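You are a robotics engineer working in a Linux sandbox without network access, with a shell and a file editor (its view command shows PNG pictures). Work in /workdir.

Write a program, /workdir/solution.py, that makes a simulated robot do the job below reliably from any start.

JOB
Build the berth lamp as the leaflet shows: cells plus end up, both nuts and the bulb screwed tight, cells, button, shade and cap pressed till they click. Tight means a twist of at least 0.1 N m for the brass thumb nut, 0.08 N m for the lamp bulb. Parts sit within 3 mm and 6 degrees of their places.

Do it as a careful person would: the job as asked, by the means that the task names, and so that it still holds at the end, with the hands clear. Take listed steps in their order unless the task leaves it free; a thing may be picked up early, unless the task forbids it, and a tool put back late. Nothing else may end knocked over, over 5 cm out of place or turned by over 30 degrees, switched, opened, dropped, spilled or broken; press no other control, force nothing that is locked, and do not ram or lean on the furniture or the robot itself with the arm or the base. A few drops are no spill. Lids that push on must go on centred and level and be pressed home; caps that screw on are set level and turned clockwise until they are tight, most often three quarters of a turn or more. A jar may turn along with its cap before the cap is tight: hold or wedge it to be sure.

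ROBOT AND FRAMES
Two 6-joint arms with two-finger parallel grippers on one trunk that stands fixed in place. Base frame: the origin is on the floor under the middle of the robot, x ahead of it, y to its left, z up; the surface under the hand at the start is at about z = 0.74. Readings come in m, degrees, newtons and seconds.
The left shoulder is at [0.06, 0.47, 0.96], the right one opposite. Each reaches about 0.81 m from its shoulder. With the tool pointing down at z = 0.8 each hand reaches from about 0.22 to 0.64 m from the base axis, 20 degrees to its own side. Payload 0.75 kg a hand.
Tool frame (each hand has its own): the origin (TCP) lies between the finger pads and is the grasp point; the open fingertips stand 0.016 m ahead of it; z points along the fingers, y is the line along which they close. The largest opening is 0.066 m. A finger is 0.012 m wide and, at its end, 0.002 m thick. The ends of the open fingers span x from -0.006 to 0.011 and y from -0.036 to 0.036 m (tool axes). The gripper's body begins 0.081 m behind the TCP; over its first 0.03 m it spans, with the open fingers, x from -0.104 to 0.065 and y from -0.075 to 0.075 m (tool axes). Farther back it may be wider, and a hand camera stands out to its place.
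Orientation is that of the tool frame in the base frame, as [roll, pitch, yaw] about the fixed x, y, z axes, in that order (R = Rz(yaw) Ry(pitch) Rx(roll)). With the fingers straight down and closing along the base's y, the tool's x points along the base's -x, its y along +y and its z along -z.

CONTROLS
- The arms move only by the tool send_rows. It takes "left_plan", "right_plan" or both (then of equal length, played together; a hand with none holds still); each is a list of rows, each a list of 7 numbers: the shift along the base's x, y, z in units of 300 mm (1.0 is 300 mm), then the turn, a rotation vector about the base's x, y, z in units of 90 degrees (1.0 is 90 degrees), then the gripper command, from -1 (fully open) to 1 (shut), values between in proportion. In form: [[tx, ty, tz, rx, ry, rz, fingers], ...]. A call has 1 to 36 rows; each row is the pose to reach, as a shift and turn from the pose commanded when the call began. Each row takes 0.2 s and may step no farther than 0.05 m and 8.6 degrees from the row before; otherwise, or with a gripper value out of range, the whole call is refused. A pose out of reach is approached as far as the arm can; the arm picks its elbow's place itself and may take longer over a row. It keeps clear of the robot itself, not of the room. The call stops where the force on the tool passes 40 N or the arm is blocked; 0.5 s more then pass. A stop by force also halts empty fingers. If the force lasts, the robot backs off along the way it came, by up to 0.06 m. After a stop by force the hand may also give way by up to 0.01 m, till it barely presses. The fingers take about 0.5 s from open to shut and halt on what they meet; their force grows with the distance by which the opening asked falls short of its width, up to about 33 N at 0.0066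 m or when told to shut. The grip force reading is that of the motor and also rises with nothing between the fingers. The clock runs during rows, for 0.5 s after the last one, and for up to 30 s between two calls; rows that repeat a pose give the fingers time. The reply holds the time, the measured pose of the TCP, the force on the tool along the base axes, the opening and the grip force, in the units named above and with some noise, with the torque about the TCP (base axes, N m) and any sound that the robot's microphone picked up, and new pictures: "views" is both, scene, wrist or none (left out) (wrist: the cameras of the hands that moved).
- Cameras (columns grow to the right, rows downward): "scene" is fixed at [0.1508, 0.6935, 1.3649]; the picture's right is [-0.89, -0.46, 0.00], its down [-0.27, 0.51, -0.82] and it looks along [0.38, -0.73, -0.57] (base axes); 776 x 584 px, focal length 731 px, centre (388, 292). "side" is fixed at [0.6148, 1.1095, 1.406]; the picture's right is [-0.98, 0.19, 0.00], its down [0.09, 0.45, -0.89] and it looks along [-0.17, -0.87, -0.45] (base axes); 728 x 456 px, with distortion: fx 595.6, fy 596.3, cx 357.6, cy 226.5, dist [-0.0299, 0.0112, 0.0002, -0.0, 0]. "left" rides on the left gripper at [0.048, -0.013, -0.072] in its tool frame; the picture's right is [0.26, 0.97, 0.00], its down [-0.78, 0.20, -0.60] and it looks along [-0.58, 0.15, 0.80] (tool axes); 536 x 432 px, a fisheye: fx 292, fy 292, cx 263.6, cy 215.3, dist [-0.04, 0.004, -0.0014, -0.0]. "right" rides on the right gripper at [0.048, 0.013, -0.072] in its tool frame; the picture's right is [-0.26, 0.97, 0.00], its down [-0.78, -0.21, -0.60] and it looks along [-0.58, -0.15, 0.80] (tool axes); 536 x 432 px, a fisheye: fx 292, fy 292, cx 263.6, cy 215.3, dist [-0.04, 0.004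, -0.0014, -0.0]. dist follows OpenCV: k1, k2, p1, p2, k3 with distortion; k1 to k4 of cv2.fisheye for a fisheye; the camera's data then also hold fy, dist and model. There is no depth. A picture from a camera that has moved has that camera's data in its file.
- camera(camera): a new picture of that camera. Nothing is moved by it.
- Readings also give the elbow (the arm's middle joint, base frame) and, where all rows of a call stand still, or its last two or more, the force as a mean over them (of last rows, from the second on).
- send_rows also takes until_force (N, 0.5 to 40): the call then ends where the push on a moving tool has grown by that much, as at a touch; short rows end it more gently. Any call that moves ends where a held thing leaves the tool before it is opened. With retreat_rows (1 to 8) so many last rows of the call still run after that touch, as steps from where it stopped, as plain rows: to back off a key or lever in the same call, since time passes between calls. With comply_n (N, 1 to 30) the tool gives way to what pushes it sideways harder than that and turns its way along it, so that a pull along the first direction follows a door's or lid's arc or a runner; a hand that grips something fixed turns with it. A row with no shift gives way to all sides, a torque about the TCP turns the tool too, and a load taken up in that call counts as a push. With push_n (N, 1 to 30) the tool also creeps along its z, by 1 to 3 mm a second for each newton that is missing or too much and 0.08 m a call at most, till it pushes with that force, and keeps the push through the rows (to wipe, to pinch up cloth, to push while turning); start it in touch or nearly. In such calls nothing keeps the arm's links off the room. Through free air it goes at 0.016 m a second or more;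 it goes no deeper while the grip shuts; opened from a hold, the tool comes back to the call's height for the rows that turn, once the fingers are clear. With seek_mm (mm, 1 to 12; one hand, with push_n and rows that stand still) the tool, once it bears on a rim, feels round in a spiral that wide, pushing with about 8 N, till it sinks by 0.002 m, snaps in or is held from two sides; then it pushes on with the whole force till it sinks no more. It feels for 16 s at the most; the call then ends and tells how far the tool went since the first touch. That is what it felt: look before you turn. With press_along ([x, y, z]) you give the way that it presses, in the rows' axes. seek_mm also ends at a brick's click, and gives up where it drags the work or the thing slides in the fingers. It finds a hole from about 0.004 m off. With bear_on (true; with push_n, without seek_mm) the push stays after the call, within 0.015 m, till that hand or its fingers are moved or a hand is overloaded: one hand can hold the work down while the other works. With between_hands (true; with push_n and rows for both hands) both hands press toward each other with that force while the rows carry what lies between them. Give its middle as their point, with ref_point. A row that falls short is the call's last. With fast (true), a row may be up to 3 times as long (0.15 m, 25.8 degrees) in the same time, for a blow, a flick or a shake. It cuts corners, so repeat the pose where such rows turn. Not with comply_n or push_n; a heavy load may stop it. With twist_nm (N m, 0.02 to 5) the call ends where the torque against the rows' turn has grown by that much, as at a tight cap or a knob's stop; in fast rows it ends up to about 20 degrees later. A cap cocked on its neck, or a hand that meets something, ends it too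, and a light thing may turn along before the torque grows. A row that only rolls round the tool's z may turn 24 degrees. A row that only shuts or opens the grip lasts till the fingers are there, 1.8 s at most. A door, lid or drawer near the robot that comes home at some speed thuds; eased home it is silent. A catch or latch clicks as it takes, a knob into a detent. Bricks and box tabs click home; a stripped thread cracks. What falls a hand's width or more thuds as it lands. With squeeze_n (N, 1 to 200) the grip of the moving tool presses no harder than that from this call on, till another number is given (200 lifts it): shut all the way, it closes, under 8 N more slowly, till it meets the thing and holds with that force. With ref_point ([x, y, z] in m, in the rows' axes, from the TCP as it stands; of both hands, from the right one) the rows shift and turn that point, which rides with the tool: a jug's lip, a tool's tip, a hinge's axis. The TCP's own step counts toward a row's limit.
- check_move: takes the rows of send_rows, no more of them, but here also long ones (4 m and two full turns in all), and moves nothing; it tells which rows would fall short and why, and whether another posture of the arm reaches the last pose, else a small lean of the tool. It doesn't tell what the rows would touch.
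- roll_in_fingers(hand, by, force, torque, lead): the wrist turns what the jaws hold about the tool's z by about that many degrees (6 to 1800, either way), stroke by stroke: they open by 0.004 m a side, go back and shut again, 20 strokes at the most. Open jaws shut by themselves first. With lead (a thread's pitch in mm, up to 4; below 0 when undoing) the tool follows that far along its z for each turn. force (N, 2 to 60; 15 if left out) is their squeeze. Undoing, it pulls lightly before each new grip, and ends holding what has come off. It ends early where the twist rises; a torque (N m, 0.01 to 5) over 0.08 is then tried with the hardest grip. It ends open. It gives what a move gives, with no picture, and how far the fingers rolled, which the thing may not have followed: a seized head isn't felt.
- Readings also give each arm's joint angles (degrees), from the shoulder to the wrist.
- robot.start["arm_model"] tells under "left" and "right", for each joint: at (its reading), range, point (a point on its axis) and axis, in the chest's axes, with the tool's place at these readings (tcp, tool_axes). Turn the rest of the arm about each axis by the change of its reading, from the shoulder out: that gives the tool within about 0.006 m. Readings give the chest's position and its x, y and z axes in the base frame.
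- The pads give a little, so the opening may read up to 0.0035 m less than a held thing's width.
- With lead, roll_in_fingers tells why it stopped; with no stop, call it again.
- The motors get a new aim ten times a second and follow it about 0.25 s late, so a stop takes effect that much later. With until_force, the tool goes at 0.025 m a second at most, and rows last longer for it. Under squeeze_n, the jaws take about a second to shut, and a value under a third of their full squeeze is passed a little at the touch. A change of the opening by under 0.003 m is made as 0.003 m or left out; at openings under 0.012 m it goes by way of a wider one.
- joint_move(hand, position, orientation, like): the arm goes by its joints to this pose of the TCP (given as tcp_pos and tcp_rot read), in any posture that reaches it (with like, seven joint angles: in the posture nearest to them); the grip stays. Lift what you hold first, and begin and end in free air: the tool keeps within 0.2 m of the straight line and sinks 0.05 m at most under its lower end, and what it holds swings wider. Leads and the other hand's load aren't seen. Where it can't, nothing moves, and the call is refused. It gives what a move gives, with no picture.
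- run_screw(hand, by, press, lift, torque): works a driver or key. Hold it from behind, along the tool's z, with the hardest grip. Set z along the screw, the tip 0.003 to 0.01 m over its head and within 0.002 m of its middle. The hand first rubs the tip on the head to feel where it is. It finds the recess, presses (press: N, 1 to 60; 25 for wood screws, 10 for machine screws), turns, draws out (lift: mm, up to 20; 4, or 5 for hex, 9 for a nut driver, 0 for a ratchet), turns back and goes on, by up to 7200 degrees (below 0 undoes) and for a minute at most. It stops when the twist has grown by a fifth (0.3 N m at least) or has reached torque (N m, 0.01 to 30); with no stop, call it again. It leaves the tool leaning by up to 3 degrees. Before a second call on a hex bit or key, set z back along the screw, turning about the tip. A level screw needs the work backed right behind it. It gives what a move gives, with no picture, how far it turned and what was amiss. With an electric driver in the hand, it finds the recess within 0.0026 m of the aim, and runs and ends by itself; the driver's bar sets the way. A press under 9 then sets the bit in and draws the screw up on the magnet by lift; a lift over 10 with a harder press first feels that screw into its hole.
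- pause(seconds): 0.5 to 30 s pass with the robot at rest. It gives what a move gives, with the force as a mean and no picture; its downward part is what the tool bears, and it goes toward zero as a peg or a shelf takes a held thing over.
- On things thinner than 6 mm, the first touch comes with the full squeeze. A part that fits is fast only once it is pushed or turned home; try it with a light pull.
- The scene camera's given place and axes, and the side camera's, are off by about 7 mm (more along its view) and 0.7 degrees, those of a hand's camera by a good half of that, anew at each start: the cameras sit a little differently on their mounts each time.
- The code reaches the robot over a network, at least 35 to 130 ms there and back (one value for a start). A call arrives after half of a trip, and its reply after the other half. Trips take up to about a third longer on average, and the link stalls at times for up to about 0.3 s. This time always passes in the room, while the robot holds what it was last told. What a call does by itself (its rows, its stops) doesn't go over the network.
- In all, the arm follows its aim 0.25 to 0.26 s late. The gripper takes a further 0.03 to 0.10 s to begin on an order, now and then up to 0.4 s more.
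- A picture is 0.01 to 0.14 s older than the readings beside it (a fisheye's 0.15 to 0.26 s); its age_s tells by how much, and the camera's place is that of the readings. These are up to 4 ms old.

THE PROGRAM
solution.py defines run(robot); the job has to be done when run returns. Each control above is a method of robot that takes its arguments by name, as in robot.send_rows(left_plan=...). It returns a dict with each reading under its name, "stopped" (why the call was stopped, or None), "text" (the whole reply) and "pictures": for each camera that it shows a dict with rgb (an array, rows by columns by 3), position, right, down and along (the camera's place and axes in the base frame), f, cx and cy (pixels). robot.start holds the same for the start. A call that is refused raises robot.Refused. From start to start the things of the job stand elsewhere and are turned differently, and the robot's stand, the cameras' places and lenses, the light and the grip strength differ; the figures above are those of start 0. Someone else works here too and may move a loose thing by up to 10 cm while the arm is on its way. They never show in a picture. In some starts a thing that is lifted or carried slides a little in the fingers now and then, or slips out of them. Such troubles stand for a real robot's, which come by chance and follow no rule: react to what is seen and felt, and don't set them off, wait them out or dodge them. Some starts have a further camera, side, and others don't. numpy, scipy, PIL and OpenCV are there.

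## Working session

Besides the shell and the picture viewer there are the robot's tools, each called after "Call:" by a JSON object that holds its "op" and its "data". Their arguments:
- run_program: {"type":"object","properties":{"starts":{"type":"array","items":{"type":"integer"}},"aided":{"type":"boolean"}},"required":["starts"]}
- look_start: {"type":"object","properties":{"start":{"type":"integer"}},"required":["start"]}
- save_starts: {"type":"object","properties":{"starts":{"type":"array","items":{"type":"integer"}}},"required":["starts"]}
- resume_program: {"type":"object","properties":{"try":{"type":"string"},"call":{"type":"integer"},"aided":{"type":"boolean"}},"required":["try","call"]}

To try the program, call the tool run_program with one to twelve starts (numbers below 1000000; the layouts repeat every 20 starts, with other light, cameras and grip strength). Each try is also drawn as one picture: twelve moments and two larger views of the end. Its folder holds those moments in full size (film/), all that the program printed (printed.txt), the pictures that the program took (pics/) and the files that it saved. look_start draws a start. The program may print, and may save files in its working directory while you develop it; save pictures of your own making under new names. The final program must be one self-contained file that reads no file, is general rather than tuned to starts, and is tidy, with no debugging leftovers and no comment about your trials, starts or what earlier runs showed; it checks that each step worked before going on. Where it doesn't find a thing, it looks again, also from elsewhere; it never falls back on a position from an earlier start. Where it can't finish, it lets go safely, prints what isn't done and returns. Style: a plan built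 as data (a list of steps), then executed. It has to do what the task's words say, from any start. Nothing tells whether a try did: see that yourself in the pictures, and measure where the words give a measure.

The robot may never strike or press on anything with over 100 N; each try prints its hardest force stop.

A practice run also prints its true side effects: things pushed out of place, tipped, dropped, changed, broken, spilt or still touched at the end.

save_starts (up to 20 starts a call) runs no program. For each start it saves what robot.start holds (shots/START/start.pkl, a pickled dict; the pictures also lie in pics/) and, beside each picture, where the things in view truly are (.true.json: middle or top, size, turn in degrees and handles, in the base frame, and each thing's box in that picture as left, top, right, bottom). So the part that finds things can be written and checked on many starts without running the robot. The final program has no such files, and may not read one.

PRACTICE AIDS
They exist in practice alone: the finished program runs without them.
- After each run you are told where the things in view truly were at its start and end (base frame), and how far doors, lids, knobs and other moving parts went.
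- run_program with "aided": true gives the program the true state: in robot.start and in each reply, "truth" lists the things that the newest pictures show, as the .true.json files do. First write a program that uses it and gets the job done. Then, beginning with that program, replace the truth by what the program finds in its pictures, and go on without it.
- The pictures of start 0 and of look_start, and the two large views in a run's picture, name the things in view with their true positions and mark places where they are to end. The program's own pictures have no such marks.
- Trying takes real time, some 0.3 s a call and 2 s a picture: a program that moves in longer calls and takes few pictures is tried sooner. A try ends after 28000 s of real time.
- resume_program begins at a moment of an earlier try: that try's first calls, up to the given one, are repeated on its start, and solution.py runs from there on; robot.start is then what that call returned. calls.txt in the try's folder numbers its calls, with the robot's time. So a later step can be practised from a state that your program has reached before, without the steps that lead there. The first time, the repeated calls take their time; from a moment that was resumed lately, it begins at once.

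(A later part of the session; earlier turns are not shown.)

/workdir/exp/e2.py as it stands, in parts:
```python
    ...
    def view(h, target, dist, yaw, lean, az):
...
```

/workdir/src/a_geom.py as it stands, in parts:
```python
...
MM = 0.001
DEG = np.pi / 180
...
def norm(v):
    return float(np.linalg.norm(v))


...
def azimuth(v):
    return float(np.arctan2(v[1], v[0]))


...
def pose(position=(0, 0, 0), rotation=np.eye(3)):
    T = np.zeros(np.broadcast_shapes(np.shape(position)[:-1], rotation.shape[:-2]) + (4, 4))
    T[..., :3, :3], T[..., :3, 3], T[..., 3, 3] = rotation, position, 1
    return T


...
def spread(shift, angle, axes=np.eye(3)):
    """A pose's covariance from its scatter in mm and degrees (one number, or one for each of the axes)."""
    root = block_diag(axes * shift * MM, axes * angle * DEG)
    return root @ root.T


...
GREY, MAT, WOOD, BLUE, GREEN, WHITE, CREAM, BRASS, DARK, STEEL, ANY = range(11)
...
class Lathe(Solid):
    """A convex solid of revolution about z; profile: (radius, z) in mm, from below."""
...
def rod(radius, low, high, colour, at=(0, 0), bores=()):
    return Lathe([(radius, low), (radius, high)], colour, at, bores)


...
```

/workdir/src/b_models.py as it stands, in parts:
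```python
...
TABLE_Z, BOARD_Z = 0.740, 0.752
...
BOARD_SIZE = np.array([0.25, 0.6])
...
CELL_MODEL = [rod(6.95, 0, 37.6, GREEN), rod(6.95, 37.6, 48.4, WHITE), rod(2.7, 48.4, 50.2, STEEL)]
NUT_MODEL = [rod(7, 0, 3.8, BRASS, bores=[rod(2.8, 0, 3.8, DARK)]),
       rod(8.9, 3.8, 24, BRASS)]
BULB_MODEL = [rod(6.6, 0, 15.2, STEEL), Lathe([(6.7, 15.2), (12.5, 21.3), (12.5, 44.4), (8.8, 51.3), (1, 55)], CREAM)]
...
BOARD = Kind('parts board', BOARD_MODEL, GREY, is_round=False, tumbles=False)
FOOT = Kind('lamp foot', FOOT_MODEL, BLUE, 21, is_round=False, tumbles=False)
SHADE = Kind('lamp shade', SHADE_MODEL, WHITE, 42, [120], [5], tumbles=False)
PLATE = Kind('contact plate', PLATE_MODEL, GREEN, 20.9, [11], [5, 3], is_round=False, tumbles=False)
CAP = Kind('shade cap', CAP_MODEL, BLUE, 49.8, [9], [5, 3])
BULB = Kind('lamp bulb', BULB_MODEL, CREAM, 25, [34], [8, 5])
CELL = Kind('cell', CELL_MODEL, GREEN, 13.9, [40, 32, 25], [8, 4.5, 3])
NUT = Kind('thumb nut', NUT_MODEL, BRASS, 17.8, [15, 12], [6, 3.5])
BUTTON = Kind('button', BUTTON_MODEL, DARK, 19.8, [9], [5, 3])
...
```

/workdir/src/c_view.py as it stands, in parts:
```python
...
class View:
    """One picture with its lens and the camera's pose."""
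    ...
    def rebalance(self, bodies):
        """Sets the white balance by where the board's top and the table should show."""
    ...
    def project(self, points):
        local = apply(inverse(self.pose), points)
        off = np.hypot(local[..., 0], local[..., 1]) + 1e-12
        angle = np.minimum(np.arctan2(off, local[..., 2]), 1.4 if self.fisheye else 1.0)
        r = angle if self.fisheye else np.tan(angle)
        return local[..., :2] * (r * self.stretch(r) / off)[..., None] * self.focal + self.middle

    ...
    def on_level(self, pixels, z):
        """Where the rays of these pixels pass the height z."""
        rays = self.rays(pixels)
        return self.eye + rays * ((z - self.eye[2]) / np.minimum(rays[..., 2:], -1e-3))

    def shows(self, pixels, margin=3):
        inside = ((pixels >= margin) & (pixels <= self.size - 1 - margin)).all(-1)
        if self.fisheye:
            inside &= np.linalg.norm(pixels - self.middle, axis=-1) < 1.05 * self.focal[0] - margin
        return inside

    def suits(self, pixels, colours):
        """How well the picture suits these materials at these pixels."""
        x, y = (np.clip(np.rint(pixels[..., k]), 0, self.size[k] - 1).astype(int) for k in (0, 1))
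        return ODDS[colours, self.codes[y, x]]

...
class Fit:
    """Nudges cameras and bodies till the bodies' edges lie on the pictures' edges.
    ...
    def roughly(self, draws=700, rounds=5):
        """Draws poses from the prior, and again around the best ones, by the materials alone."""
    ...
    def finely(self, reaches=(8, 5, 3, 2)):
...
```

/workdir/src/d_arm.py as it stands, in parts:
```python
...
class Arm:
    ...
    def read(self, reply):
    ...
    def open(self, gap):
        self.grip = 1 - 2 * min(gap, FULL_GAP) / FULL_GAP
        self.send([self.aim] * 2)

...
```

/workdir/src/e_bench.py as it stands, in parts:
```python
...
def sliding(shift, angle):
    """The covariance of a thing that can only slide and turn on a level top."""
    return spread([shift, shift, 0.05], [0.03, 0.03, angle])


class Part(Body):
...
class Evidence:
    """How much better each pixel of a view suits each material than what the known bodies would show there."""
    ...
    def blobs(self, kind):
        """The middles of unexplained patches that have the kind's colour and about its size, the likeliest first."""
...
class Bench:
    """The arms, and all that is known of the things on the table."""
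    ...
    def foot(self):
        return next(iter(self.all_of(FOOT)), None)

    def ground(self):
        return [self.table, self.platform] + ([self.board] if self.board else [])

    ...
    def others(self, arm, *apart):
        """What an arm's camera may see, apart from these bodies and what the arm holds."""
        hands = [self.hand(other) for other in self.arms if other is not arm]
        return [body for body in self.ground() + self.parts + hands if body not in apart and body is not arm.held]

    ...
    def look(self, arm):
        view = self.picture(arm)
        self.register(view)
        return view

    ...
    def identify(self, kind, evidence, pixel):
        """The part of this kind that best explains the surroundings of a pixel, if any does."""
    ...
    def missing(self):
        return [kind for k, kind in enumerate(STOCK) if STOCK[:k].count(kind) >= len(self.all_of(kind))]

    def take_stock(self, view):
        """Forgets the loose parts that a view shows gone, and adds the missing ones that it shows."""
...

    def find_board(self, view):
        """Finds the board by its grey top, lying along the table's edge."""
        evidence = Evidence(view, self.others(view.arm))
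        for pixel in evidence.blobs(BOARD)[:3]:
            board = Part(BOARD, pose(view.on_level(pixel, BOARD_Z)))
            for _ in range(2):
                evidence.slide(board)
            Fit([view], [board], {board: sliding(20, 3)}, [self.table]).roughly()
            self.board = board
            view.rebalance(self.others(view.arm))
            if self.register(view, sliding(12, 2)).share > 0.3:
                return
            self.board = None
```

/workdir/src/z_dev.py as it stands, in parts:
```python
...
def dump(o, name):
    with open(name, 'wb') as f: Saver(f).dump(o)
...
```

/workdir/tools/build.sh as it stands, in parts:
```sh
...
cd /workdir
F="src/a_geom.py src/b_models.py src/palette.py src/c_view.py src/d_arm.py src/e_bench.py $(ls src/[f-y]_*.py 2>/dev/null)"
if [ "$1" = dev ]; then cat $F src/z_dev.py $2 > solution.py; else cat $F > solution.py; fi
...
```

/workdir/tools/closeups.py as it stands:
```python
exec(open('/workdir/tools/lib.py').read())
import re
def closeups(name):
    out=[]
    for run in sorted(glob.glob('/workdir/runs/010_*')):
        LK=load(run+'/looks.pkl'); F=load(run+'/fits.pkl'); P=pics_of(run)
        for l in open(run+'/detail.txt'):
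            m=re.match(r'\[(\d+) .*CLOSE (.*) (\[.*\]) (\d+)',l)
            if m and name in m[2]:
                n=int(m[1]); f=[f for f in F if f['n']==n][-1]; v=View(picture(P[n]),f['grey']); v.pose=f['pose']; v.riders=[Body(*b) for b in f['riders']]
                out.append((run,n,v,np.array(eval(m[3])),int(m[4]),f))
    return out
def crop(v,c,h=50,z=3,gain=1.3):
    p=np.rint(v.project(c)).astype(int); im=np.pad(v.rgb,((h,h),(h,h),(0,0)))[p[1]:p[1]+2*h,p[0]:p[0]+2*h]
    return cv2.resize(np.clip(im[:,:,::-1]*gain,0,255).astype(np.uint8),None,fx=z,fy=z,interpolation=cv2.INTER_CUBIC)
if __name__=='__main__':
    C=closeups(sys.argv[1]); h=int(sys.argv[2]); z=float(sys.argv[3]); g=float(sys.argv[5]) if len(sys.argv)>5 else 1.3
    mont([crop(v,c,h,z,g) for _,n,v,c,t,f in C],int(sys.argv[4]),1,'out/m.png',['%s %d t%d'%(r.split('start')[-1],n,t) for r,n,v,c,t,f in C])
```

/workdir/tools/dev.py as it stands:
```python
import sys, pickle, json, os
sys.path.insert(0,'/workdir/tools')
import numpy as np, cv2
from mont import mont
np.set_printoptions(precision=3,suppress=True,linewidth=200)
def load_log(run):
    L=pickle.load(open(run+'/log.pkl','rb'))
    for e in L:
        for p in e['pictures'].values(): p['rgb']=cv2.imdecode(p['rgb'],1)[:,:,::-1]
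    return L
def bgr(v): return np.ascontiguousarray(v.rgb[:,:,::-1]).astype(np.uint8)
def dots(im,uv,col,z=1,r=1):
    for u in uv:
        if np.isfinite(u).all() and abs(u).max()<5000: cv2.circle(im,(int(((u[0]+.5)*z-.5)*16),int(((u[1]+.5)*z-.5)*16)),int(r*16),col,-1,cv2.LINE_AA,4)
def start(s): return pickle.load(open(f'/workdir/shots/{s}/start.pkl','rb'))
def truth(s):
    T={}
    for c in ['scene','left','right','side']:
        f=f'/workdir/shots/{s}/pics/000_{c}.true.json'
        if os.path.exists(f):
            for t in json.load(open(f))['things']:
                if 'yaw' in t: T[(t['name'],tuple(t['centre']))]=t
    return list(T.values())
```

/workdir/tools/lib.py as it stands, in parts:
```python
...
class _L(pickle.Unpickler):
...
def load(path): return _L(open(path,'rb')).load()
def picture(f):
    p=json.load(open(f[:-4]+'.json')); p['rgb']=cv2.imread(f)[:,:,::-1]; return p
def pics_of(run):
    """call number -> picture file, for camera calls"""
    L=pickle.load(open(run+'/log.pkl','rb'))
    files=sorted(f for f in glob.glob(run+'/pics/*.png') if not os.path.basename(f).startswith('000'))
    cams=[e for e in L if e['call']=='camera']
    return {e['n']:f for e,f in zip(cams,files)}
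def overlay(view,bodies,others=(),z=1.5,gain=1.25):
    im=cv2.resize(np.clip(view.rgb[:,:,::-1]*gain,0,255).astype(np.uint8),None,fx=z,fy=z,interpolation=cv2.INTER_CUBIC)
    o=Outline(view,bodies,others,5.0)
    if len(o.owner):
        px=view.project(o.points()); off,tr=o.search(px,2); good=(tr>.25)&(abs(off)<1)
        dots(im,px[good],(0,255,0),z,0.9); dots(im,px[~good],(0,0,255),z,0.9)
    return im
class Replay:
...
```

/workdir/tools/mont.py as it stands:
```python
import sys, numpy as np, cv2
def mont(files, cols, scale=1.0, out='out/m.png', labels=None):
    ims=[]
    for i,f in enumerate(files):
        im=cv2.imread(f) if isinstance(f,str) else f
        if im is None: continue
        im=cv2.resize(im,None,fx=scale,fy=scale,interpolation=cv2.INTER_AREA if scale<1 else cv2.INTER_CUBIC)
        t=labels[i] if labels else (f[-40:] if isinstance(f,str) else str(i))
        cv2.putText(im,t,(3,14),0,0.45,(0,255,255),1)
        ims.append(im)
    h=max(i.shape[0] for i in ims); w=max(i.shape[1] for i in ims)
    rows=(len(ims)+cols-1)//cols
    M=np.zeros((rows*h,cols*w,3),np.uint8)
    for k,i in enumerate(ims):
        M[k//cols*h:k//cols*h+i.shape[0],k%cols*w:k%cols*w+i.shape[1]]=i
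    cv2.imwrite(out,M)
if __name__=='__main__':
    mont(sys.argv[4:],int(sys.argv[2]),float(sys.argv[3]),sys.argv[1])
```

View /workdir/out/m.png

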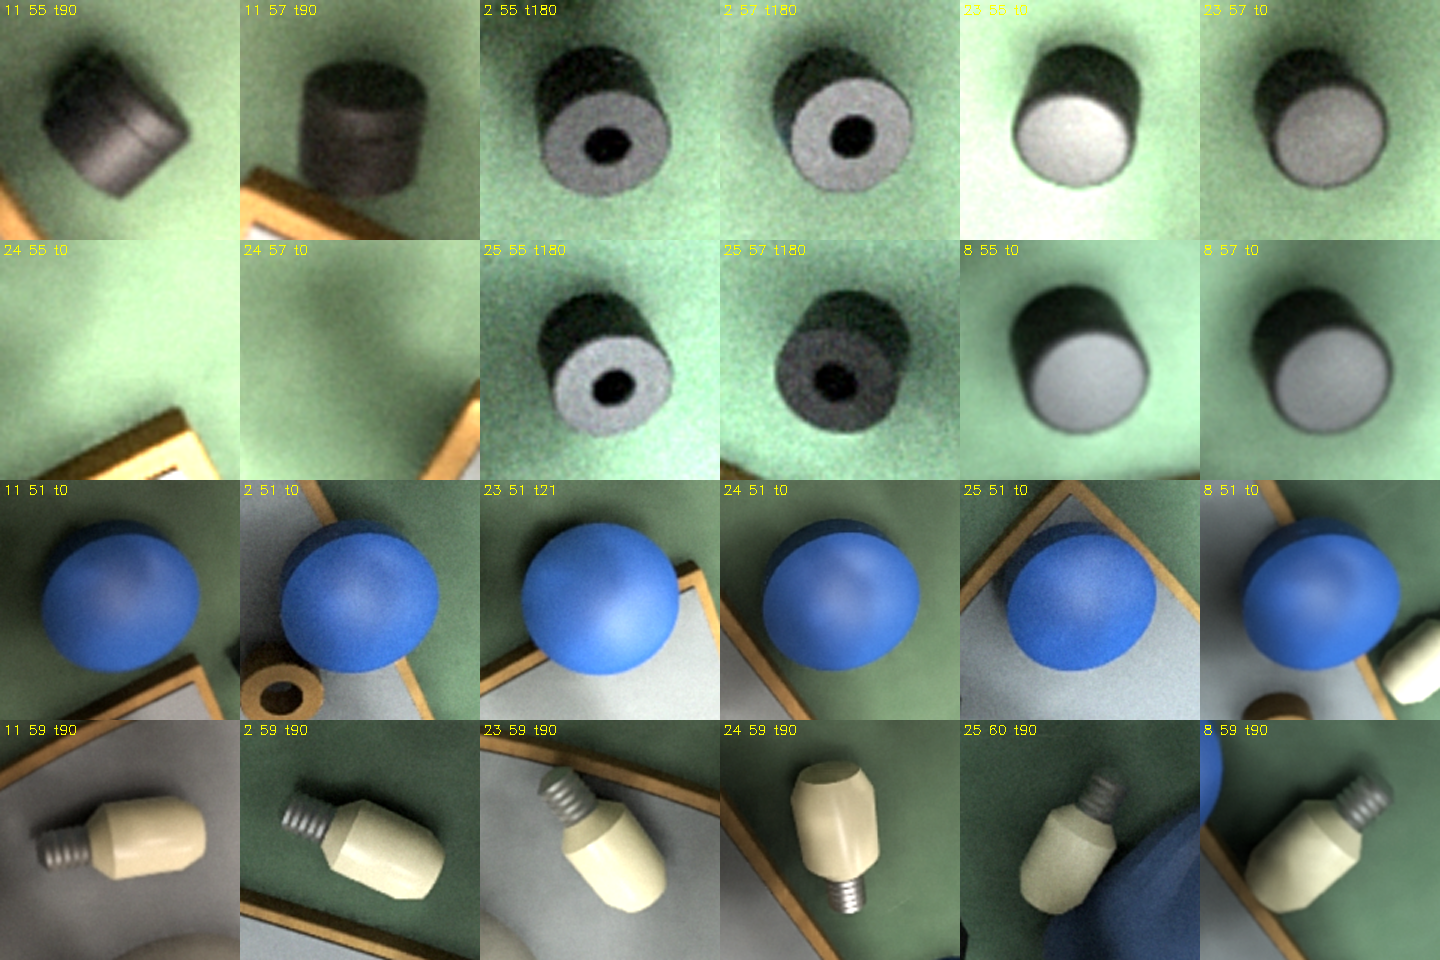

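```bash
cd /workdir; cat tools/bundle.py tools/pal.py tools/pal1.py tools/pal2.py; python - <<'E'
import json
for t in json.load(open('shots/2/pics/000_scene.true.json'))['things']: print({k:v for k,v in t.items() if k not in('box',)})
E
```

```text
# dev: fit model dimensions together with poses
def raw_edges(view,body,solids,spacing):
    eye = apply(inverse(body.pose), view.eye)
    nearest = max(min(norm(s.centre - eye) for s in body.solids), 0.05)
    return apply(body.pose,solid_edges(solids, eye, max(spacing * nearest / view.focal[0], 1.2 * MM))[0])
def bundle(items,build,d,keys,reaches,sig=3.0,spacing=6.0,verbose=True):
    """items: (view, bodies(list of (Body,index in build output)), others, movers{obj:cov}); movers may be shared"""
    movers={}
    master=lambda m: getattr(m,'master',m)
    for it in items: movers.update({master(m):c for m,c in it[3].items()})
    ml=list(movers); first=[m.pose.copy() for m in ml]; nk=len(keys); N=nk+6*len(ml); d00=dict(d)
    for reach in reaches:
        S=build(d); Sd=[build({**d,k:d[k]+1e-3}) for k in keys]
        rows=[];offs=[];tr=[]
        for v,bs,others,mv in items:
            for b,i in bs: b.solids=S[i]
            o=Outline(v,[b for b,i in bs],others,spacing)
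            if not len(o.owner): continue
            px,rates=o.linearise(list(mv)); off,t=o.search(px,reach)
            r=np.zeros((len(px),N)); g=np.einsum('ni,nij->nj',o.normals,rates)
            for k,m in enumerate(mv): j=nk+6*ml.index(master(m)); r[:,j:j+6]=g[:,6*k:6*k+6]
            for n,(b,i) in enumerate(bs):
                sel=o.owner==n
                if not sel.any(): continue
                base=raw_edges(v,b,S[i],spacing)
                for k in range(nk):
                    if sig_of(Sd[k][i])==sig_of(S[i]): continue
                    P=raw_edges(v,b,Sd[k][i],spacing)
                    if P.shape!=base.shape or abs(P-base).max()>1e-4: continue
                    r[sel,k]=((v.project(P[o.source[sel]])-v.project(base[o.source[sel]]))*o.normals[sel]).sum(1)/1e-3
            rows.append(r);offs.append(off);tr.append(t)
        rows,offs,tr=map(np.concatenate,(rows,offs,tr))
        info=np.zeros((N,N)); info[:nk,:nk]=np.eye(nk)/sig**2
        for k,m in enumerate(ml): info[nk+6*k:nk+6*k+6,nk+6*k:nk+6*k+6]=np.linalg.inv(movers[m]+1e-12*np.eye(6))
        x0=np.r_[[d[k]-d00[k] for k in keys],np.concatenate([difference(m.pose,T) for m,T in zip(ml,first)])]
        step=np.zeros(N)
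        for sc in np.geomspace(reach,max(.3*reach,.5),5):
            w=tr/(1+((offs-rows@step)/sc)**2)**2; H=(rows.T*w)@rows+info
            step=np.linalg.solve(H,(rows.T*w)@offs-info@x0)
        for k,key in enumerate(keys): d[key]+=step[k]
        for k,m in enumerate(ml): m.pose=nudged(m.pose,step[nk+6*k:nk+6*k+6])
        for it in items:
            for m in it[3]: m.pose=master(m).pose
        res=offs-rows@step; g=tr>0.25
        if verbose: print(reach,'n',len(res),'trusted',g.mean().round(2),'mad',np.median(abs(res[g])).round(3))
    sd=np.sqrt(np.diag(np.linalg.inv(H)))[:nk]
    print(' '.join(f'{k}={d[k]:.2f}({s:.2f})' for k,s in zip(keys,sd)))
    S=build(d)
    for v,bs,others,mv in items:
        for b,i in bs: b.solids=S[i]
    return d
def sig_of(solids):
    o=[]
    for s in solids:
        o.append((s.profile.tobytes(),s.at.tobytes()) if isinstance(s,Lathe) else s.corners.tobytes()); o+=sig_of(s.bores)
    return o
# dev: fit the palette to labelled colours
def labelled(v,bodies,pitch=3):
    g=v.grid(pitch); col=v.cast(bodies,g)[1]; big=np.isin(col,(MAT,GREY,ANY))
    keep=~big|(np.random.rand(len(g))<0.1); g,col=g[keep],col[keep]; ok=col!=ANY
    for d in ((1.5,0),(-1.5,0),(0,1.5),(0,-1.5)): ok&=v.cast(bodies,g+np.array(d))[1]==col
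    X=v.on_level(g,.74); ok&=(col!=MAT)|((X[:,0]>.3)&(X[:,0]<.69)&(X[:,1]<.38)&(X[:,1]>-.4))
    g,col=g[ok],col[ok]; w=1/np.sqrt(np.bincount(col,minlength=11)[col]+30)
    return colour_features(v.image[g[:,1],g[:,0]]),col,w
def gmm(X,w,k,out=0.06):
    mu=np.array([np.median(X[(X[:,2]>=a)&(X[:,2]<=b)],0) for a,b in zip(*[np.percentile(X[:,2],np.linspace(2,98,k+1))[i:][:k] for i in (0,1)])]); sd=np.tile([.05,.06,.2],(k,1)); pi=np.ones(k)/k
    for _ in range(40):
        p=pi*np.exp(-.5*(((X[:,None]-mu)/sd)**2).sum(2))/sd.prod(1)/15.7; r=p/(p.sum(1,keepdims=True)+out)*w[:,None]
        n=r.sum(0); mu=r.T@X/n[:,None]; sd=np.sqrt(np.einsum('nk,nkd->kd',r,(X[:,None]-mu)**2)/n[:,None]+np.array([.012,.014,.05])**2); pi=n/n.sum()
    return mu,sd,pi,r.sum()/w.sum()
NAMES='GREY MAT WOOD BLUE GREEN WHITE CREAM BRASS DARK STEEL'.split()
def learn(F,C,W,K,grow=1.15):
    rows=[]
    for c,k in enumerate(K):
        m=np.flatnonzero(C==c); m=m[np.random.permutation(len(m))[:30000]]
        mu,sd,pi,inl=gmm(F[m],W[m],k); print(NAMES[c],len(m),'inl %.2f'%inl,pi.round(2))
        for a,b in zip(mu,sd): print('    ',a.round(2),b.round(3)); rows.append('(%s, (%.2f, %.2f, %.2f), (%.3f, %.3f, %.2f))'%(NAMES[c],*a,*(b*grow)))
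    return rows
# labelled colours from the saved starts and the close-up runs
import sys,time; sys.path.insert(0,'/workdir/tools')
from dev import *
for f in ('a_geom','b_models','palette','c_view'): exec(open(f'/workdir/src/{f}.py').read())
src=open('tools/an7.py').read(); exec(src[src.index('def nominal'):src.index('def rebalance')].replace("[t for t in T if t['name']=='lamp parts board'][0]['centre']","[0.603,-0.02] if s==15 else [t for t in T if t['name']=='lamp parts board'][0]['centre']"))
def labelled(v,bodies):
    g=v.grid(3); col=v.cast(bodies,g)[1]; ok=np.ones(len(g),bool)
    for d in ((1.5,0),(-1.5,0),(0,1.5),(0,-1.5)): ok&=v.cast(bodies,g+np.array(d))[1]==col
    return g[ok],col[ok]
R=[]
for s in range(20):
    st=start(s); B,table=world(s)
    for c,p in st['pictures'].items():
        v=View(p)
        if v.fisheye:
            w=View(p); w.pose=nominal(c); Fit([w],[Body(fingers(.066),pose())],{w:spread(3,.3)}).roughly().finely(); v.riders=[Body(fingers(.066),inverse(w.pose))]
        cov=spread(10,2.5) if v.fisheye else spread(7,.7)
        v.rebalance(B+[table]); f=Fit([v],B[:3],{v:cov},B[3:]+[table]).roughly().finely()
        if f.share<.3: print(s,c,'bad',f.share); continue
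        g,col=labelled(v,B+[table]); rgb=v.rgb[g[:,1],g[:,0]]
        gr=np.median(rgb[col==GREY],0); X=v.on_level(g,.74); near=(col==MAT)&(X[:,0]>.3)&(X[:,0]<.43)&(abs(X[:,1])<.4); m=np.median(rgb[near],0) if near.any() else gr*np.nan
        R.append((v.fisheye,*gr,*(m/gr),f.share))
R=np.array(R)
for k in (0,1): print('fisheye',k,(R[:,0]==k).sum(),np.nanpercentile(R[R[:,0]==k,1:],[0,10,50,90,100],axis=0))
src=open('tools/pal1.py').read(); exec(src[:src.index('def labelled')]); exec(open('tools/pal.py').read())
D=[]
for s in range(20):
    st=start(s); B,table=world(s)
    for c,p in st['pictures'].items():
        v=View(p)
        if v.fisheye:
            w=View(p); w.pose=nominal(c); Fit([w],[Body(fingers(.066),pose())],{w:spread(3,.3)}).roughly().finely(); v.riders=[Body(fingers(.066),inverse(w.pose))]
        elif c=='scene': continue
        v.rebalance(B+[table]); f=Fit([v],B[:3],{v:spread(10,2.5) if v.fisheye else spread(7,.7)},B[3:]+[table]).roughly().finely()
        if f.share<.3: continue
        v.rebalance(B+[table]); D.append(labelled(v,B+[table],2 if not v.fisheye else 3))
L=load_log('runs/004_start1'); d,V=pickle.load(open('out/b5.pkl','rb')); B,table=world(1)
B+=[Body({3:CELL,4:NUT,5:BULB}[k],T) for T,k in pickle.load(open('out/parts4.pkl','rb'))[:3]]
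M={o['side']:o['mount'] for o in pickle.load(open('out/poses.pkl','rb')) if '004' in o['run']}
for i,c,T in V:
    if c not in M or i>62: continue
    v=View(L[i]['pictures'][c]); v.pose=T; v.riders=[Body(fingers(.066),inverse(M[c]))]; v.rebalance(B+[table]); v.rebalance(B+[table]); D.append(labelled(v,B+[table]))
F,C,W=map(np.concatenate,zip(*D))
rows=learn(F,C,W,[2,2,3,3,3,3,2,3,2,2])
open('src/palette.py','w').write("MAT_TO_GREY = np.array([0.64, 0.79, 0.62])\nPALETTE = [\n"+''.join('    %s,\n'%r for r in rows)+"]\n")
{'name': 'contact plate', 'centre': [0.593, 0.19, 0.76], 'size': [0.096, 0.076, 0.017], 'yaw': -78.0, 'tilt': 0, 'foot_top_z': [0.752, 0.769]}
{'name': 'green cell', 'centre': [0.48, 0.397, 0.747], 'size': [0.014, 0.014, 0.05], 'yaw': -57.0, 'tilt': 90, 'foot_top_z': [0.738, 0.756]}
{'name': 'green cell', 'centre': [0.41, 0.185, 0.747], 'size': [0.014, 0.014, 0.05], 'yaw': 3.0, 'tilt': 90, 'foot_top_z': [0.739, 0.755]}
{'name': 'green cell', 'centre': [0.396, 0.139, 0.747], 'size': [0.014, 0.014, 0.05], 'yaw': -52.0, 'tilt': 90, 'foot_top_z': [0.739, 0.755]}
{'name': 'brass thumb nut', 'centre': [0.474, 0.296, 0.761], 'size': [0.018, 0.018, 0.024], 'yaw': -70.0, 'tilt': 90, 'foot_top_z': [0.749, 0.773]}
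{'name': 'brass thumb nut', 'centre': [0.571, 0.314, 0.761], 'size': [0.018, 0.018, 0.024], 'yaw': -29.0, 'tilt': 90, 'foot_top_z': [0.75, 0.772]}
{'name': 'lamp bulb', 'centre': [0.545, -0.315, 0.752], 'size': [0.025, 0.025, 0.055], 'yaw': -8.0, 'tilt': 90, 'foot_top_z': [0.74, 0.765]}
{'name': 'dimmer button', 'centre': [0.39, -0.205, 0.748], 'size': [0.02, 0.02, 0.016], 'yaw': -180.0, 'tilt': 180, 'foot_top_z': [0.74, 0.756]}
{'name': 'lamp shade', 'centre': [0.598, -0.12, 0.815], 'size': [0.112, 0.112, 0.126], 'yaw': -90.0, 'tilt': 0, 'foot_top_z': [0.752, 0.878]}
{'name': 'shade cap', 'centre': [0.434, -0.113, 0.762], 'size': [0.05, 0.05, 0.021], 'yaw': 62.0, 'tilt': 0, 'foot_top_z': [0.752, 0.773]}
{'name': 'lamp foot', 'centre': [0.533, 0.03, 0.789], 'size': [0.124, 0.154, 0.073], 'yaw': -90.0, 'tilt': 0, 'foot_top_z': [0.752, 0.825]}
{'name': 'lamp parts board', 'centre': [0.553, 0.03, 0.753], 'size': [0.6, 0.25, 0.026], 'yaw': -90.0, 'tilt': 0, 'foot_top_z': [0.74, 0.766]}
```

```bash
cd /workdir; python - <<'E'
import re
s=open('src/b_models.py').read()
s=s.replace('''NUT_MODEL = [rod(7, 0, 3.8, BRASS, bores=[rod(2.8, 0, 3.8, DARK)]),
       rod(8.9, 3.8, 24, BRASS)]''','''NUT_MODEL = [rod(7.4, 0, 3.6, BRASS, bores=[rod(2.6, 0, 3.6, DARK)]),
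             Lathe([(7.6, 3.6), (8.8, 5), (8.8, 24)], BRASS, bores=[rod(2.6, 3.6, 24, DARK)])]''')
open('src/b_models.py','w').write(s)
E
cat > tools/det.py <<'E'
# offline test of find_board / take_stock on the overview pictures of run 010
exec(open('/workdir/tools/lib.py').read())
import time
NAMES = {'green cell': CELL, 'brass thumb nut': NUT, 'lamp bulb': BULB, 'dimmer button': BUTTON, 'shade cap': CAP, 'lamp shade': SHADE, 'contact plate': PLATE, 'lamp foot': FOOT}
ims=[];lab=[]
for st in sys.argv[1:]:
    run='/workdir/runs/010_start'+st; LK=load(run+'/looks.pkl'); R=Replay(run); F=load(run+'/fits.pkl')
    ns=[n for n in LK if any(f['n']==n and len(f['bodies'])==2 for f in F)]
    import io
    parts=None; allT=sum([LK[n][2] for n in LK],[])
    sides={s:[n for n in ns if LK[n][1]==s][:5] for s in('left','right')}
    for n in sides['left']+sides['right']:
        b=_L(io.BytesIO(LK[n][0])).load(); b.robot=R; R.n=n; arm=b.arms[LK[n][1]=='right']; t0=time.process_time()
        if parts is None:
            b.board=None; b.parts=[]; v=b.picture(arm); b.find_board(v); board=b.board; print(st,'board',board and board.place/MM)
        else:
            b.board=board; b.parts=parts; v=b.look(arm)
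        old=list(b.parts); b.take_stock(v); parts=b.parts
        print(' ',n,'%.1fs'%(time.process_time()-t0),'lost',[p.kind.name for p in old if p not in parts])
        for p in parts:
            if p not in old:
                c=[t for t in allT if NAMES.get(t['name']) is p.kind]; t=min(c,key=lambda t:norm(t['centre']-p.middle))
                print('     ',p.kind.name,p.middle/MM,'err',(p.middle-t['centre'])/MM,'tilt %.0f / %d'%(p.tilt/DEG,t['tilt']),np.array(p.score))
        if parts: ims.append(overlay(v,parts,b.ground(),1)); lab.append('%s %d'%(st,n))
    print('missing',[k.name for k in b.missing()])
mont(ims[:12],4,1,'out/m.png',lab)
E
python tools/det.py 8
```

```text
8 board [554.55  38.1  752.1 ]
  14 3.8s lost []
      contact plate [580.67 200.6  760.46] err [-12.33  60.6    0.46] tilt 0 / 0 [4649.      2.06    1.      0.57]
      shade cap [ 448.02 -142.29  762.23] err [15.02 51.71  0.23] tilt 3 / 0 [1798.66    1.95    1.      0.59]
      lamp bulb [412.67 -92.34 753.32] err [12.67 47.66  1.32] tilt 90 / 90 [1002.19    1.63    1.      0.38]
      cell [397.29 161.58 747.56] err [-7.71 47.58 -5.44] tilt 87 / 75 [895.07   1.75   1.     0.48]
      cell [383.85  52.77 746.73] err [ 0.85 44.77 -0.27] tilt 90 / 90 [998.96   1.95   1.     0.58]
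      cell [470.55 359.31 746.01] err [-21.45  56.31  -0.99] tilt 90 / 90 [592.76   1.87   1.     0.77]
      thumb nut [390.75 337.18 748.48] err [-20.25  55.18  -3.52] tilt 90 / 180 [424.09   1.73   1.     0.42]
      thumb nut [ 432.84 -128.48  750.21] err [-130.16 -372.48  -10.79] tilt 88 / 90 [127.24   0.94   0.66   0.81]
  16 2.2s lost ['cell', 'cell', 'cell', 'thumb nut']
      cell [402.5  110.59 748.16] err [-2.5  -3.41 -4.84] tilt 87 / 75 [846.87   1.63   0.99   0.37]
      cell [381.9    9.64 746.71] err [-1.1   1.64 -0.29] tilt 90 / 90 [651.03   1.78   1.     0.45]
      thumb nut [560.8  243.33 760.48] err [-2.2  -0.67 -0.52] tilt 90 / 90 [671.15   1.94   1.     0.34]
  18 1.3s lost ['contact plate', 'shade cap', 'lamp bulb']
      lamp foot [548.05 -19.71 787.63] err [15.05  0.29 -1.37] tilt 0 / 0 [14301.61     1.96     0.92     0.51]
      contact plate [592.26 140.35 760.45] err [-0.74  0.35  0.45] tilt 0 / 0 [7173.12    2.08    1.      0.64]
      shade cap [ 430.29 -188.29  765.49] err [-2.71  5.71  3.49] tilt 90 / 0 [1462.46    1.69    1.      0.31]
      lamp bulb [ 750.61 -436.02  767.48] err [ 350.61 -296.02   15.48] tilt 180 / 90 [283.88   1.77   1.     0.27]
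      button [ 498.85 -334.73  749.66] err [-5.15 19.27  1.66] tilt 90 / 0 [96.65  0.97  1.    0.52]
  20 0.5s lost []
  22 0.4s lost []
  41 0.7s lost ['button']
      cell [402.45  99.61 746.11] err [ -2.55 -14.39  -6.89] tilt 91 / 75 [429.99   1.08   0.93   0.37]
      button [ 533.32 -348.46  749.65] err [29.32  5.54  1.65] tilt 90 / 0 [230.83   1.51   1.     0.77]
  43 0.7s lost ['lamp bulb', 'button']
      lamp bulb [ 399.73 -142.54  752.01] err [-0.27 -2.54  0.01] tilt 90 / 90 [1846.03    2.03    1.      0.59]
      button [ 504.22 -355.88  748.01] err [ 0.22 -1.88  0.01] tilt 0 / 0 [474.9    1.43   1.     1.  ]
  45 0.6s lost ['cell']
  47 0.1s lost []
  49 0.1s lost []
missing ['lamp shade', 'cell']
```

```bash
cd /workdir; ls runs/010_start8/pics | head -8; python - <<'E'
exec(open('/workdir/tools/lib.py').read())
P=pics_of('runs/010_start8')
mont(['shots/8/pics/000_scene.png','shots/15/pics/000_scene.png']+[P[n] for n in (14,16,18,41,43,45,47)],3,0.8,'out/m.png',['s8','s15',*map(str,(14,16,18,41,43,45,47))])
E
```

```text
000_left.json
000_left.png
000_right.json
000_right.png
000_scene.json
000_scene.png
000_side.json
000_side.png
```

```bash
cd /workdir; ls -la out/m.png
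```

```text
-rw-r--r-- 1 agent agent 2127923 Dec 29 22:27 out/m.png
```

View /workdir/out/m.png

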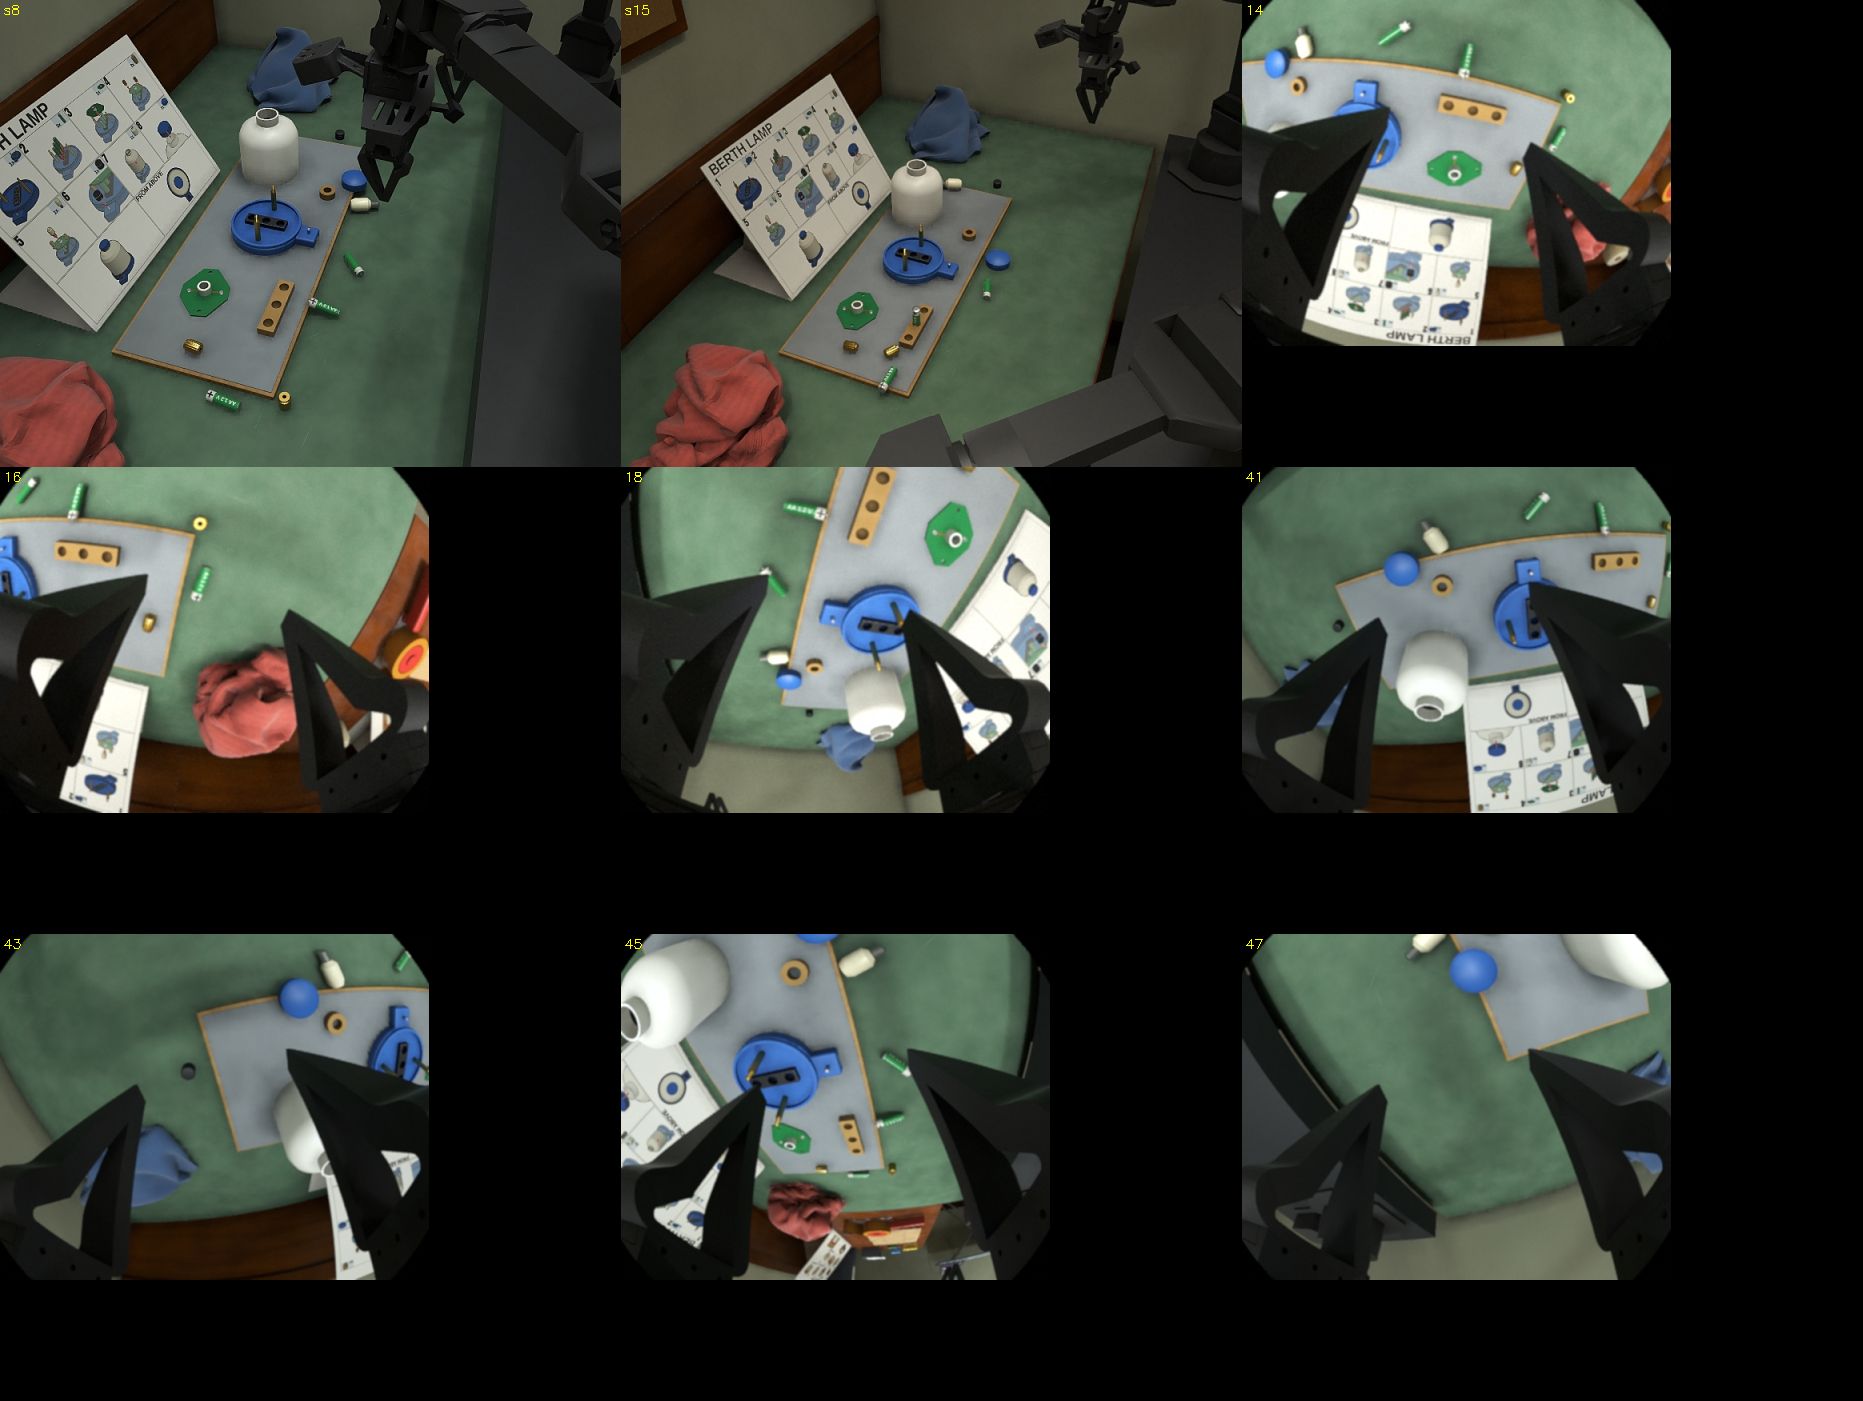

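```bash
cd /workdir; python - <<'E'
s=open('src/e_bench.py').read()
i=s.index('    def find_board')
s=s[:i]+'''    def find_board(self, view):
        """Finds the board as the oblong that holds the most grey and has the most of the table's green around it."""
        pitch = 5 * MM
        places = np.moveaxis(np.mgrid[0.2:1:pitch, -0.7:0.7:pitch, BOARD_Z:1], 0, -1)[:, :, 0]
        pixels = view.project(places)
        view.rebalance([self.table])
        greyness = view.shows(pixels) * (view.suits(pixels, GREY) - view.suits(pixels, MAT))
        inside, around = (cv2.boxFilter(greyness, -1, np.int32(size[::-1] / pitch), normalize=False)
                          for size in (BOARD_SIZE, BOARD_SIZE + 0.04))
        board = Part(BOARD, pose(places.reshape(-1, 3)[(2 * inside - around).argmax()]))
        view.rebalance([self.table, board])
        fit = Fit([view], [board], {view: view.doubt, board: sliding(12, 2)}, [self.table]).roughly(2000).finely()
        view.rebalance([self.table, board])
        self.board = board if fit.share > 0.2 else None
        return fit
'''
open('src/e_bench.py','w').write(s)
E
cat > tools/det0.py <<'E'
exec(open('/workdir/tools/lib.py').read())
import time
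ims=[]
class R: pass
for s in range(20):
    r=R(); r.start=start(s); b=Bench(r); v=View(r.start['pictures']['scene']); v.doubt=spread(7,.7)
    g0=v.grey; f=b.find_board(v); bd=f.bodies[0]
    T=truth(s); c=[t for t in T if t['name']=='lamp parts board']
    print(s,'%.2f'%f.share,bd.place/MM,'%.1f'%(azimuth(bd.pose[:3,0])/DEG),c and c[0]['centre'],v.grey, v.pose[:3,3], v.focal)
    ims.append(overlay(v,[bd],[b.table],0.6))
mont(ims,5,1,'out/m.png',list(map(str,range(20))))
E
python tools/det0.py
```

```text
0 0.57 [560.95 -23.52 752.  ] 0.1 [0.553, -0.02, 0.753] [104.89 104.8   99.42] [0.15 0.69 1.37] [730.8 730.8]
1 0.61 [554.23  32.92 752.  ] 0.1 [0.553, 0.03, 0.753] [119.69 118.72 109.41] [0.16 0.73 1.36] [802.3 802.3]
2 0.59 [566.73  28.08 752.  ] 0.4 [0.553, 0.03, 0.753] [91.08 97.2  96.29] [0.31 0.78 1.39] [615. 615.]
3 0.59 [558.73 -14.46 752.  ] 0.4 [0.553, -0.02, 0.753] [113.39 118.72 118.45] [0.12 0.98 1.51] [802.3 802.3]
4 0.64 [547.14  38.62 752.  ] 0.1 [0.553, 0.03, 0.753] [102.45 102.27  96.37] [ 0.76 -0.39  1.59] [633.1 633.1]
5 0.46 [566.24  36.95 752.  ] -0.0 [0.553, 0.03, 0.753] [105.56 104.8  101.46] [0.01 0.6  1.9 ] [802.3 802.3]
6 0.56 [560.29 -68.63 752.  ] 0.3 [0.553, -0.07, 0.753] [115.13 111.13 102.93] [0.28 0.53 1.5 ] [646.7 646.7]
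7 0.57 [544.57  22.34 752.  ] -1.4 [0.553, 0.03, 0.753] [112.44 113.66 107.22] [0.18 0.66 1.42] [691.7 691.7]
8 0.64 [563.63 -28.06 752.  ] 0.1 [0.553, -0.02, 0.753] [105.67 112.39 113.18] [0.27 0.63 1.44] [698. 698.]
9 0.65 [563.6   34.17 752.  ] 0.3 [0.553, 0.03, 0.753] [103.66 108.59 106.86] [0.61 0.74 1.33] [650.5 650.5]
10 0.62 [559.51 -71.28 752.  ] -0.5 [0.553, -0.07, 0.753] [118.88 121.25 115.54] [ 0.21 -0.46  1.58] [719.8 719.8]
11 0.61 [562.97  26.82 752.  ] 0.3 [0.553, 0.03, 0.753] [109.05 110.   107.13] [0.74 0.48 1.6 ] [642.6 642.6]
12 0.63 [558.99  33.19 752.  ] 0.3 [0.553, 0.03, 0.753] [101.62 108.59 110.05] [0.47 0.74 1.4 ] [646.9 646.9]
13 0.58 [556.1   24.77 752.  ] 0.2 [0.553, 0.03, 0.753] [103.16 108.59 110.68] [0.13 0.92 1.64] [802.3 802.3]
14 0.69 [550.65  40.6  752.  ] 0.0 [0.553, 0.03, 0.753] [111.67 114.92 112.91] [0.37 0.96 1.63] [802.3 802.3]
15 0.60 [604.22 -26.47 752.  ] -0.1 [] [108.99 109.86 105.49] [0.2  0.87 1.62] [802.3 802.3]
16 0.59 [555.65  25.13 752.  ] 0.2 [0.553, 0.03, 0.753] [86.54 93.41 94.33] [0.16 0.75 1.37] [774.4 774.4]
17 0.59 [553.6   34.72 752.  ] -0.0 [0.553, 0.03, 0.753] [102.89 108.59 107.63] [0.29 0.72 1.36] [693.6 693.6]
18 0.60 [550.35  33.11 752.  ] -0.1 [0.553, 0.03, 0.753] [105.69 106.06 100.59] [0.14 0.67 1.35] [802.3 802.3]
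19 0.61 [552.94  42.83 752.  ] 0.1 [0.553, 0.03, 0.753] [103.54 108.59 108.42] [-0.02  1.31  1.79] [802.3 802.3]
```

```bash
cd /workdir; cat > tools/shape.py <<'E'
# fit lathe dimensions to the close-ups of run 010
exec(open('/workdir/tools/closeups.py').read().split("if __name__")[0])
import io
NAMES = {'cell': CELL, 'nut': NUT, 'bulb': BULB, 'button': BUTTON, 'cap': CAP, 'lamp shade': SHADE, 'plate': PLATE}
def cases(name):
    for run,n,v,c,t,f in closeups(name):
        LK=load(run+'/looks.pkl'); b=_L(io.BytesIO(LK[n][0])).load(); v.arm=b.arms[LK[n][1]=='right']
        b.board=Part(BOARD,f['bodies'][0][1]); b.foot.pose=f['bodies'][1][1]
        b.parts=[p for p in b.parts if p.kind is not NAMES[name]]
        yield run,n,v,c,t,b
if __name__=='__main__':
    import time
    name=sys.argv[1]; kind=NAMES[name]; h=int(sys.argv[2]); z=float(sys.argv[3]); ims=[];lab=[]; OUT=[]
    for run,n,v,c,t,b in cases(name):
        t0=time.process_time(); ev=Evidence(v,b.others(v.arm)); bl=[p for p in ev.blobs(kind) if norm(v.on_level(p,c[2])-c)<0.025+kind.reach/2]
        p=bl and b.identify(kind,ev,bl[0])
        tag='%s %d'%(run.split('start')[-1],n)
        if not p: print(tag,'none',len(bl)); continue
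        print(tag,'err',(p.middle-c)/MM,'tilt %.0f / %d'%(p.tilt/DEG,t),'az %.0f'%(azimuth(p.pose[:3,2])/DEG),np.array(p.score),'%.1fs'%(time.process_time()-t0)); OUT.append((run,n,p.pose))
        im=overlay(v,[p],b.others(v.arm),z,float(sys.argv[5]) if len(sys.argv)>5 else 1.25); x,y=np.rint(v.project(p.middle)*z).astype(int); H=int(h*z)
        ims.append(np.pad(im,((H,H),(H,H),(0,0)))[y:y+2*H,x:x+2*H].copy()); lab.append(tag)
    mont(ims,int(sys.argv[4]),1,'out/m.png',lab); pickle.dump(OUT,open('out/pose_%s.pkl'%name,'wb'))
E
python tools/shape.py nut 45 3 6
```

```text
11 24 err [-0.17 -0.49 -0.05] tilt 180 / 180 az -25 [3509.57    2.15    1.      0.67] 0.2s
11 26 err [-0.16 -0.17 -0.02] tilt 180 / 180 az -98 [3489.51    2.13    1.      0.7 ] 0.2s
11 28 err [ 0.27 -0.99 -0.54] tilt 90 / 90 az 97 [4285.85    2.2     1.      0.58] 0.2s
11 30 err [-2.12  0.41 -0.59] tilt 90 / 90 az 100 [3731.64    2.04    1.      0.37] 0.2s
2 24 none 0
2 26 none 0
2 28 err [ 0.42 -0.09 -0.42] tilt 90 / 90 az 18 [3411.21    2.13    1.      0.77] 0.2s
2 30 err [ 0.49  0.65 -0.61] tilt 90 / 90 az 21 [3784.27    2.2     1.      0.7 ] 0.2s
23 24 err [-0.52 -0.19 -0.57] tilt 90 / 90 az -80 [4032.02    2.22    1.      0.74] 0.2s
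23 26 err [ 1.27 -0.15 -0.47] tilt 90 / 90 az -80 [4253.38    2.3     1.      0.74] 0.2s
23 28 err [-0.06 -0.65 -0.7 ] tilt 92 / 90 az 94 [3023.08    1.64    1.      0.69] 0.2s
23 30 err [ 1.23 -0.13 -0.81] tilt 90 / 90 az 95 [3268.11    1.86    1.      0.49] 0.2s
24 24 err [-0.14 -0.66 -0.52] tilt 90 / 90 az -5 [3370.42    2.11    1.      0.72] 0.2s
24 26 err [ 0.4  -0.11 -0.6 ] tilt 90 / 90 az -5 [3769.59    2.04    1.      0.61] 0.2s
24 28 err [0.17 1.4  0.01] tilt 0 / 0 az 41 [3244.75    1.96    1.      0.53] 0.2s
24 30 err [ 0.08  0.34 -0.06] tilt 0 / 0 az 135 [3584.15    2.2     1.      0.53] 0.2s
25 24 err [-0.01 -0.68 -1.08] tilt 88 / 89 az -141 [3215.99    1.71    1.      0.62] 0.2s
25 26 err [ 0.44 -0.21 -1.24] tilt 88 / 89 az -141 [3557.35    1.74    1.      0.65] 0.2s
25 28 err [ 0.53  0.16 -0.03] tilt 0 / 0 az 82 [3743.37    1.96    1.      0.51] 0.2s
25 30 err [ 1.76 -0.05 -2.91] tilt 4 / 0 az 14 [3939.59    2.22    0.98    0.66] 0.2s
8 24 err [ 0.16 -1.04 -0.47] tilt 90 / 90 az 174 [3221.37    1.99    1.      0.74] 0.2s
8 26 err [ 0.9  -0.75 -0.62] tilt 90 / 90 az 175 [4141.4     2.22    1.      0.7 ] 0.2s
8 28 err [ 0.53 -0.91 -0.01] tilt 180 / 180 az 130 [3093.37    1.9     1.      0.51] 0.2s
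8 30 err [ 1.31 -0.33 -0.  ] tilt 180 / 180 az 145 [2989.44    1.91    1.      0.61] 0.2s
```

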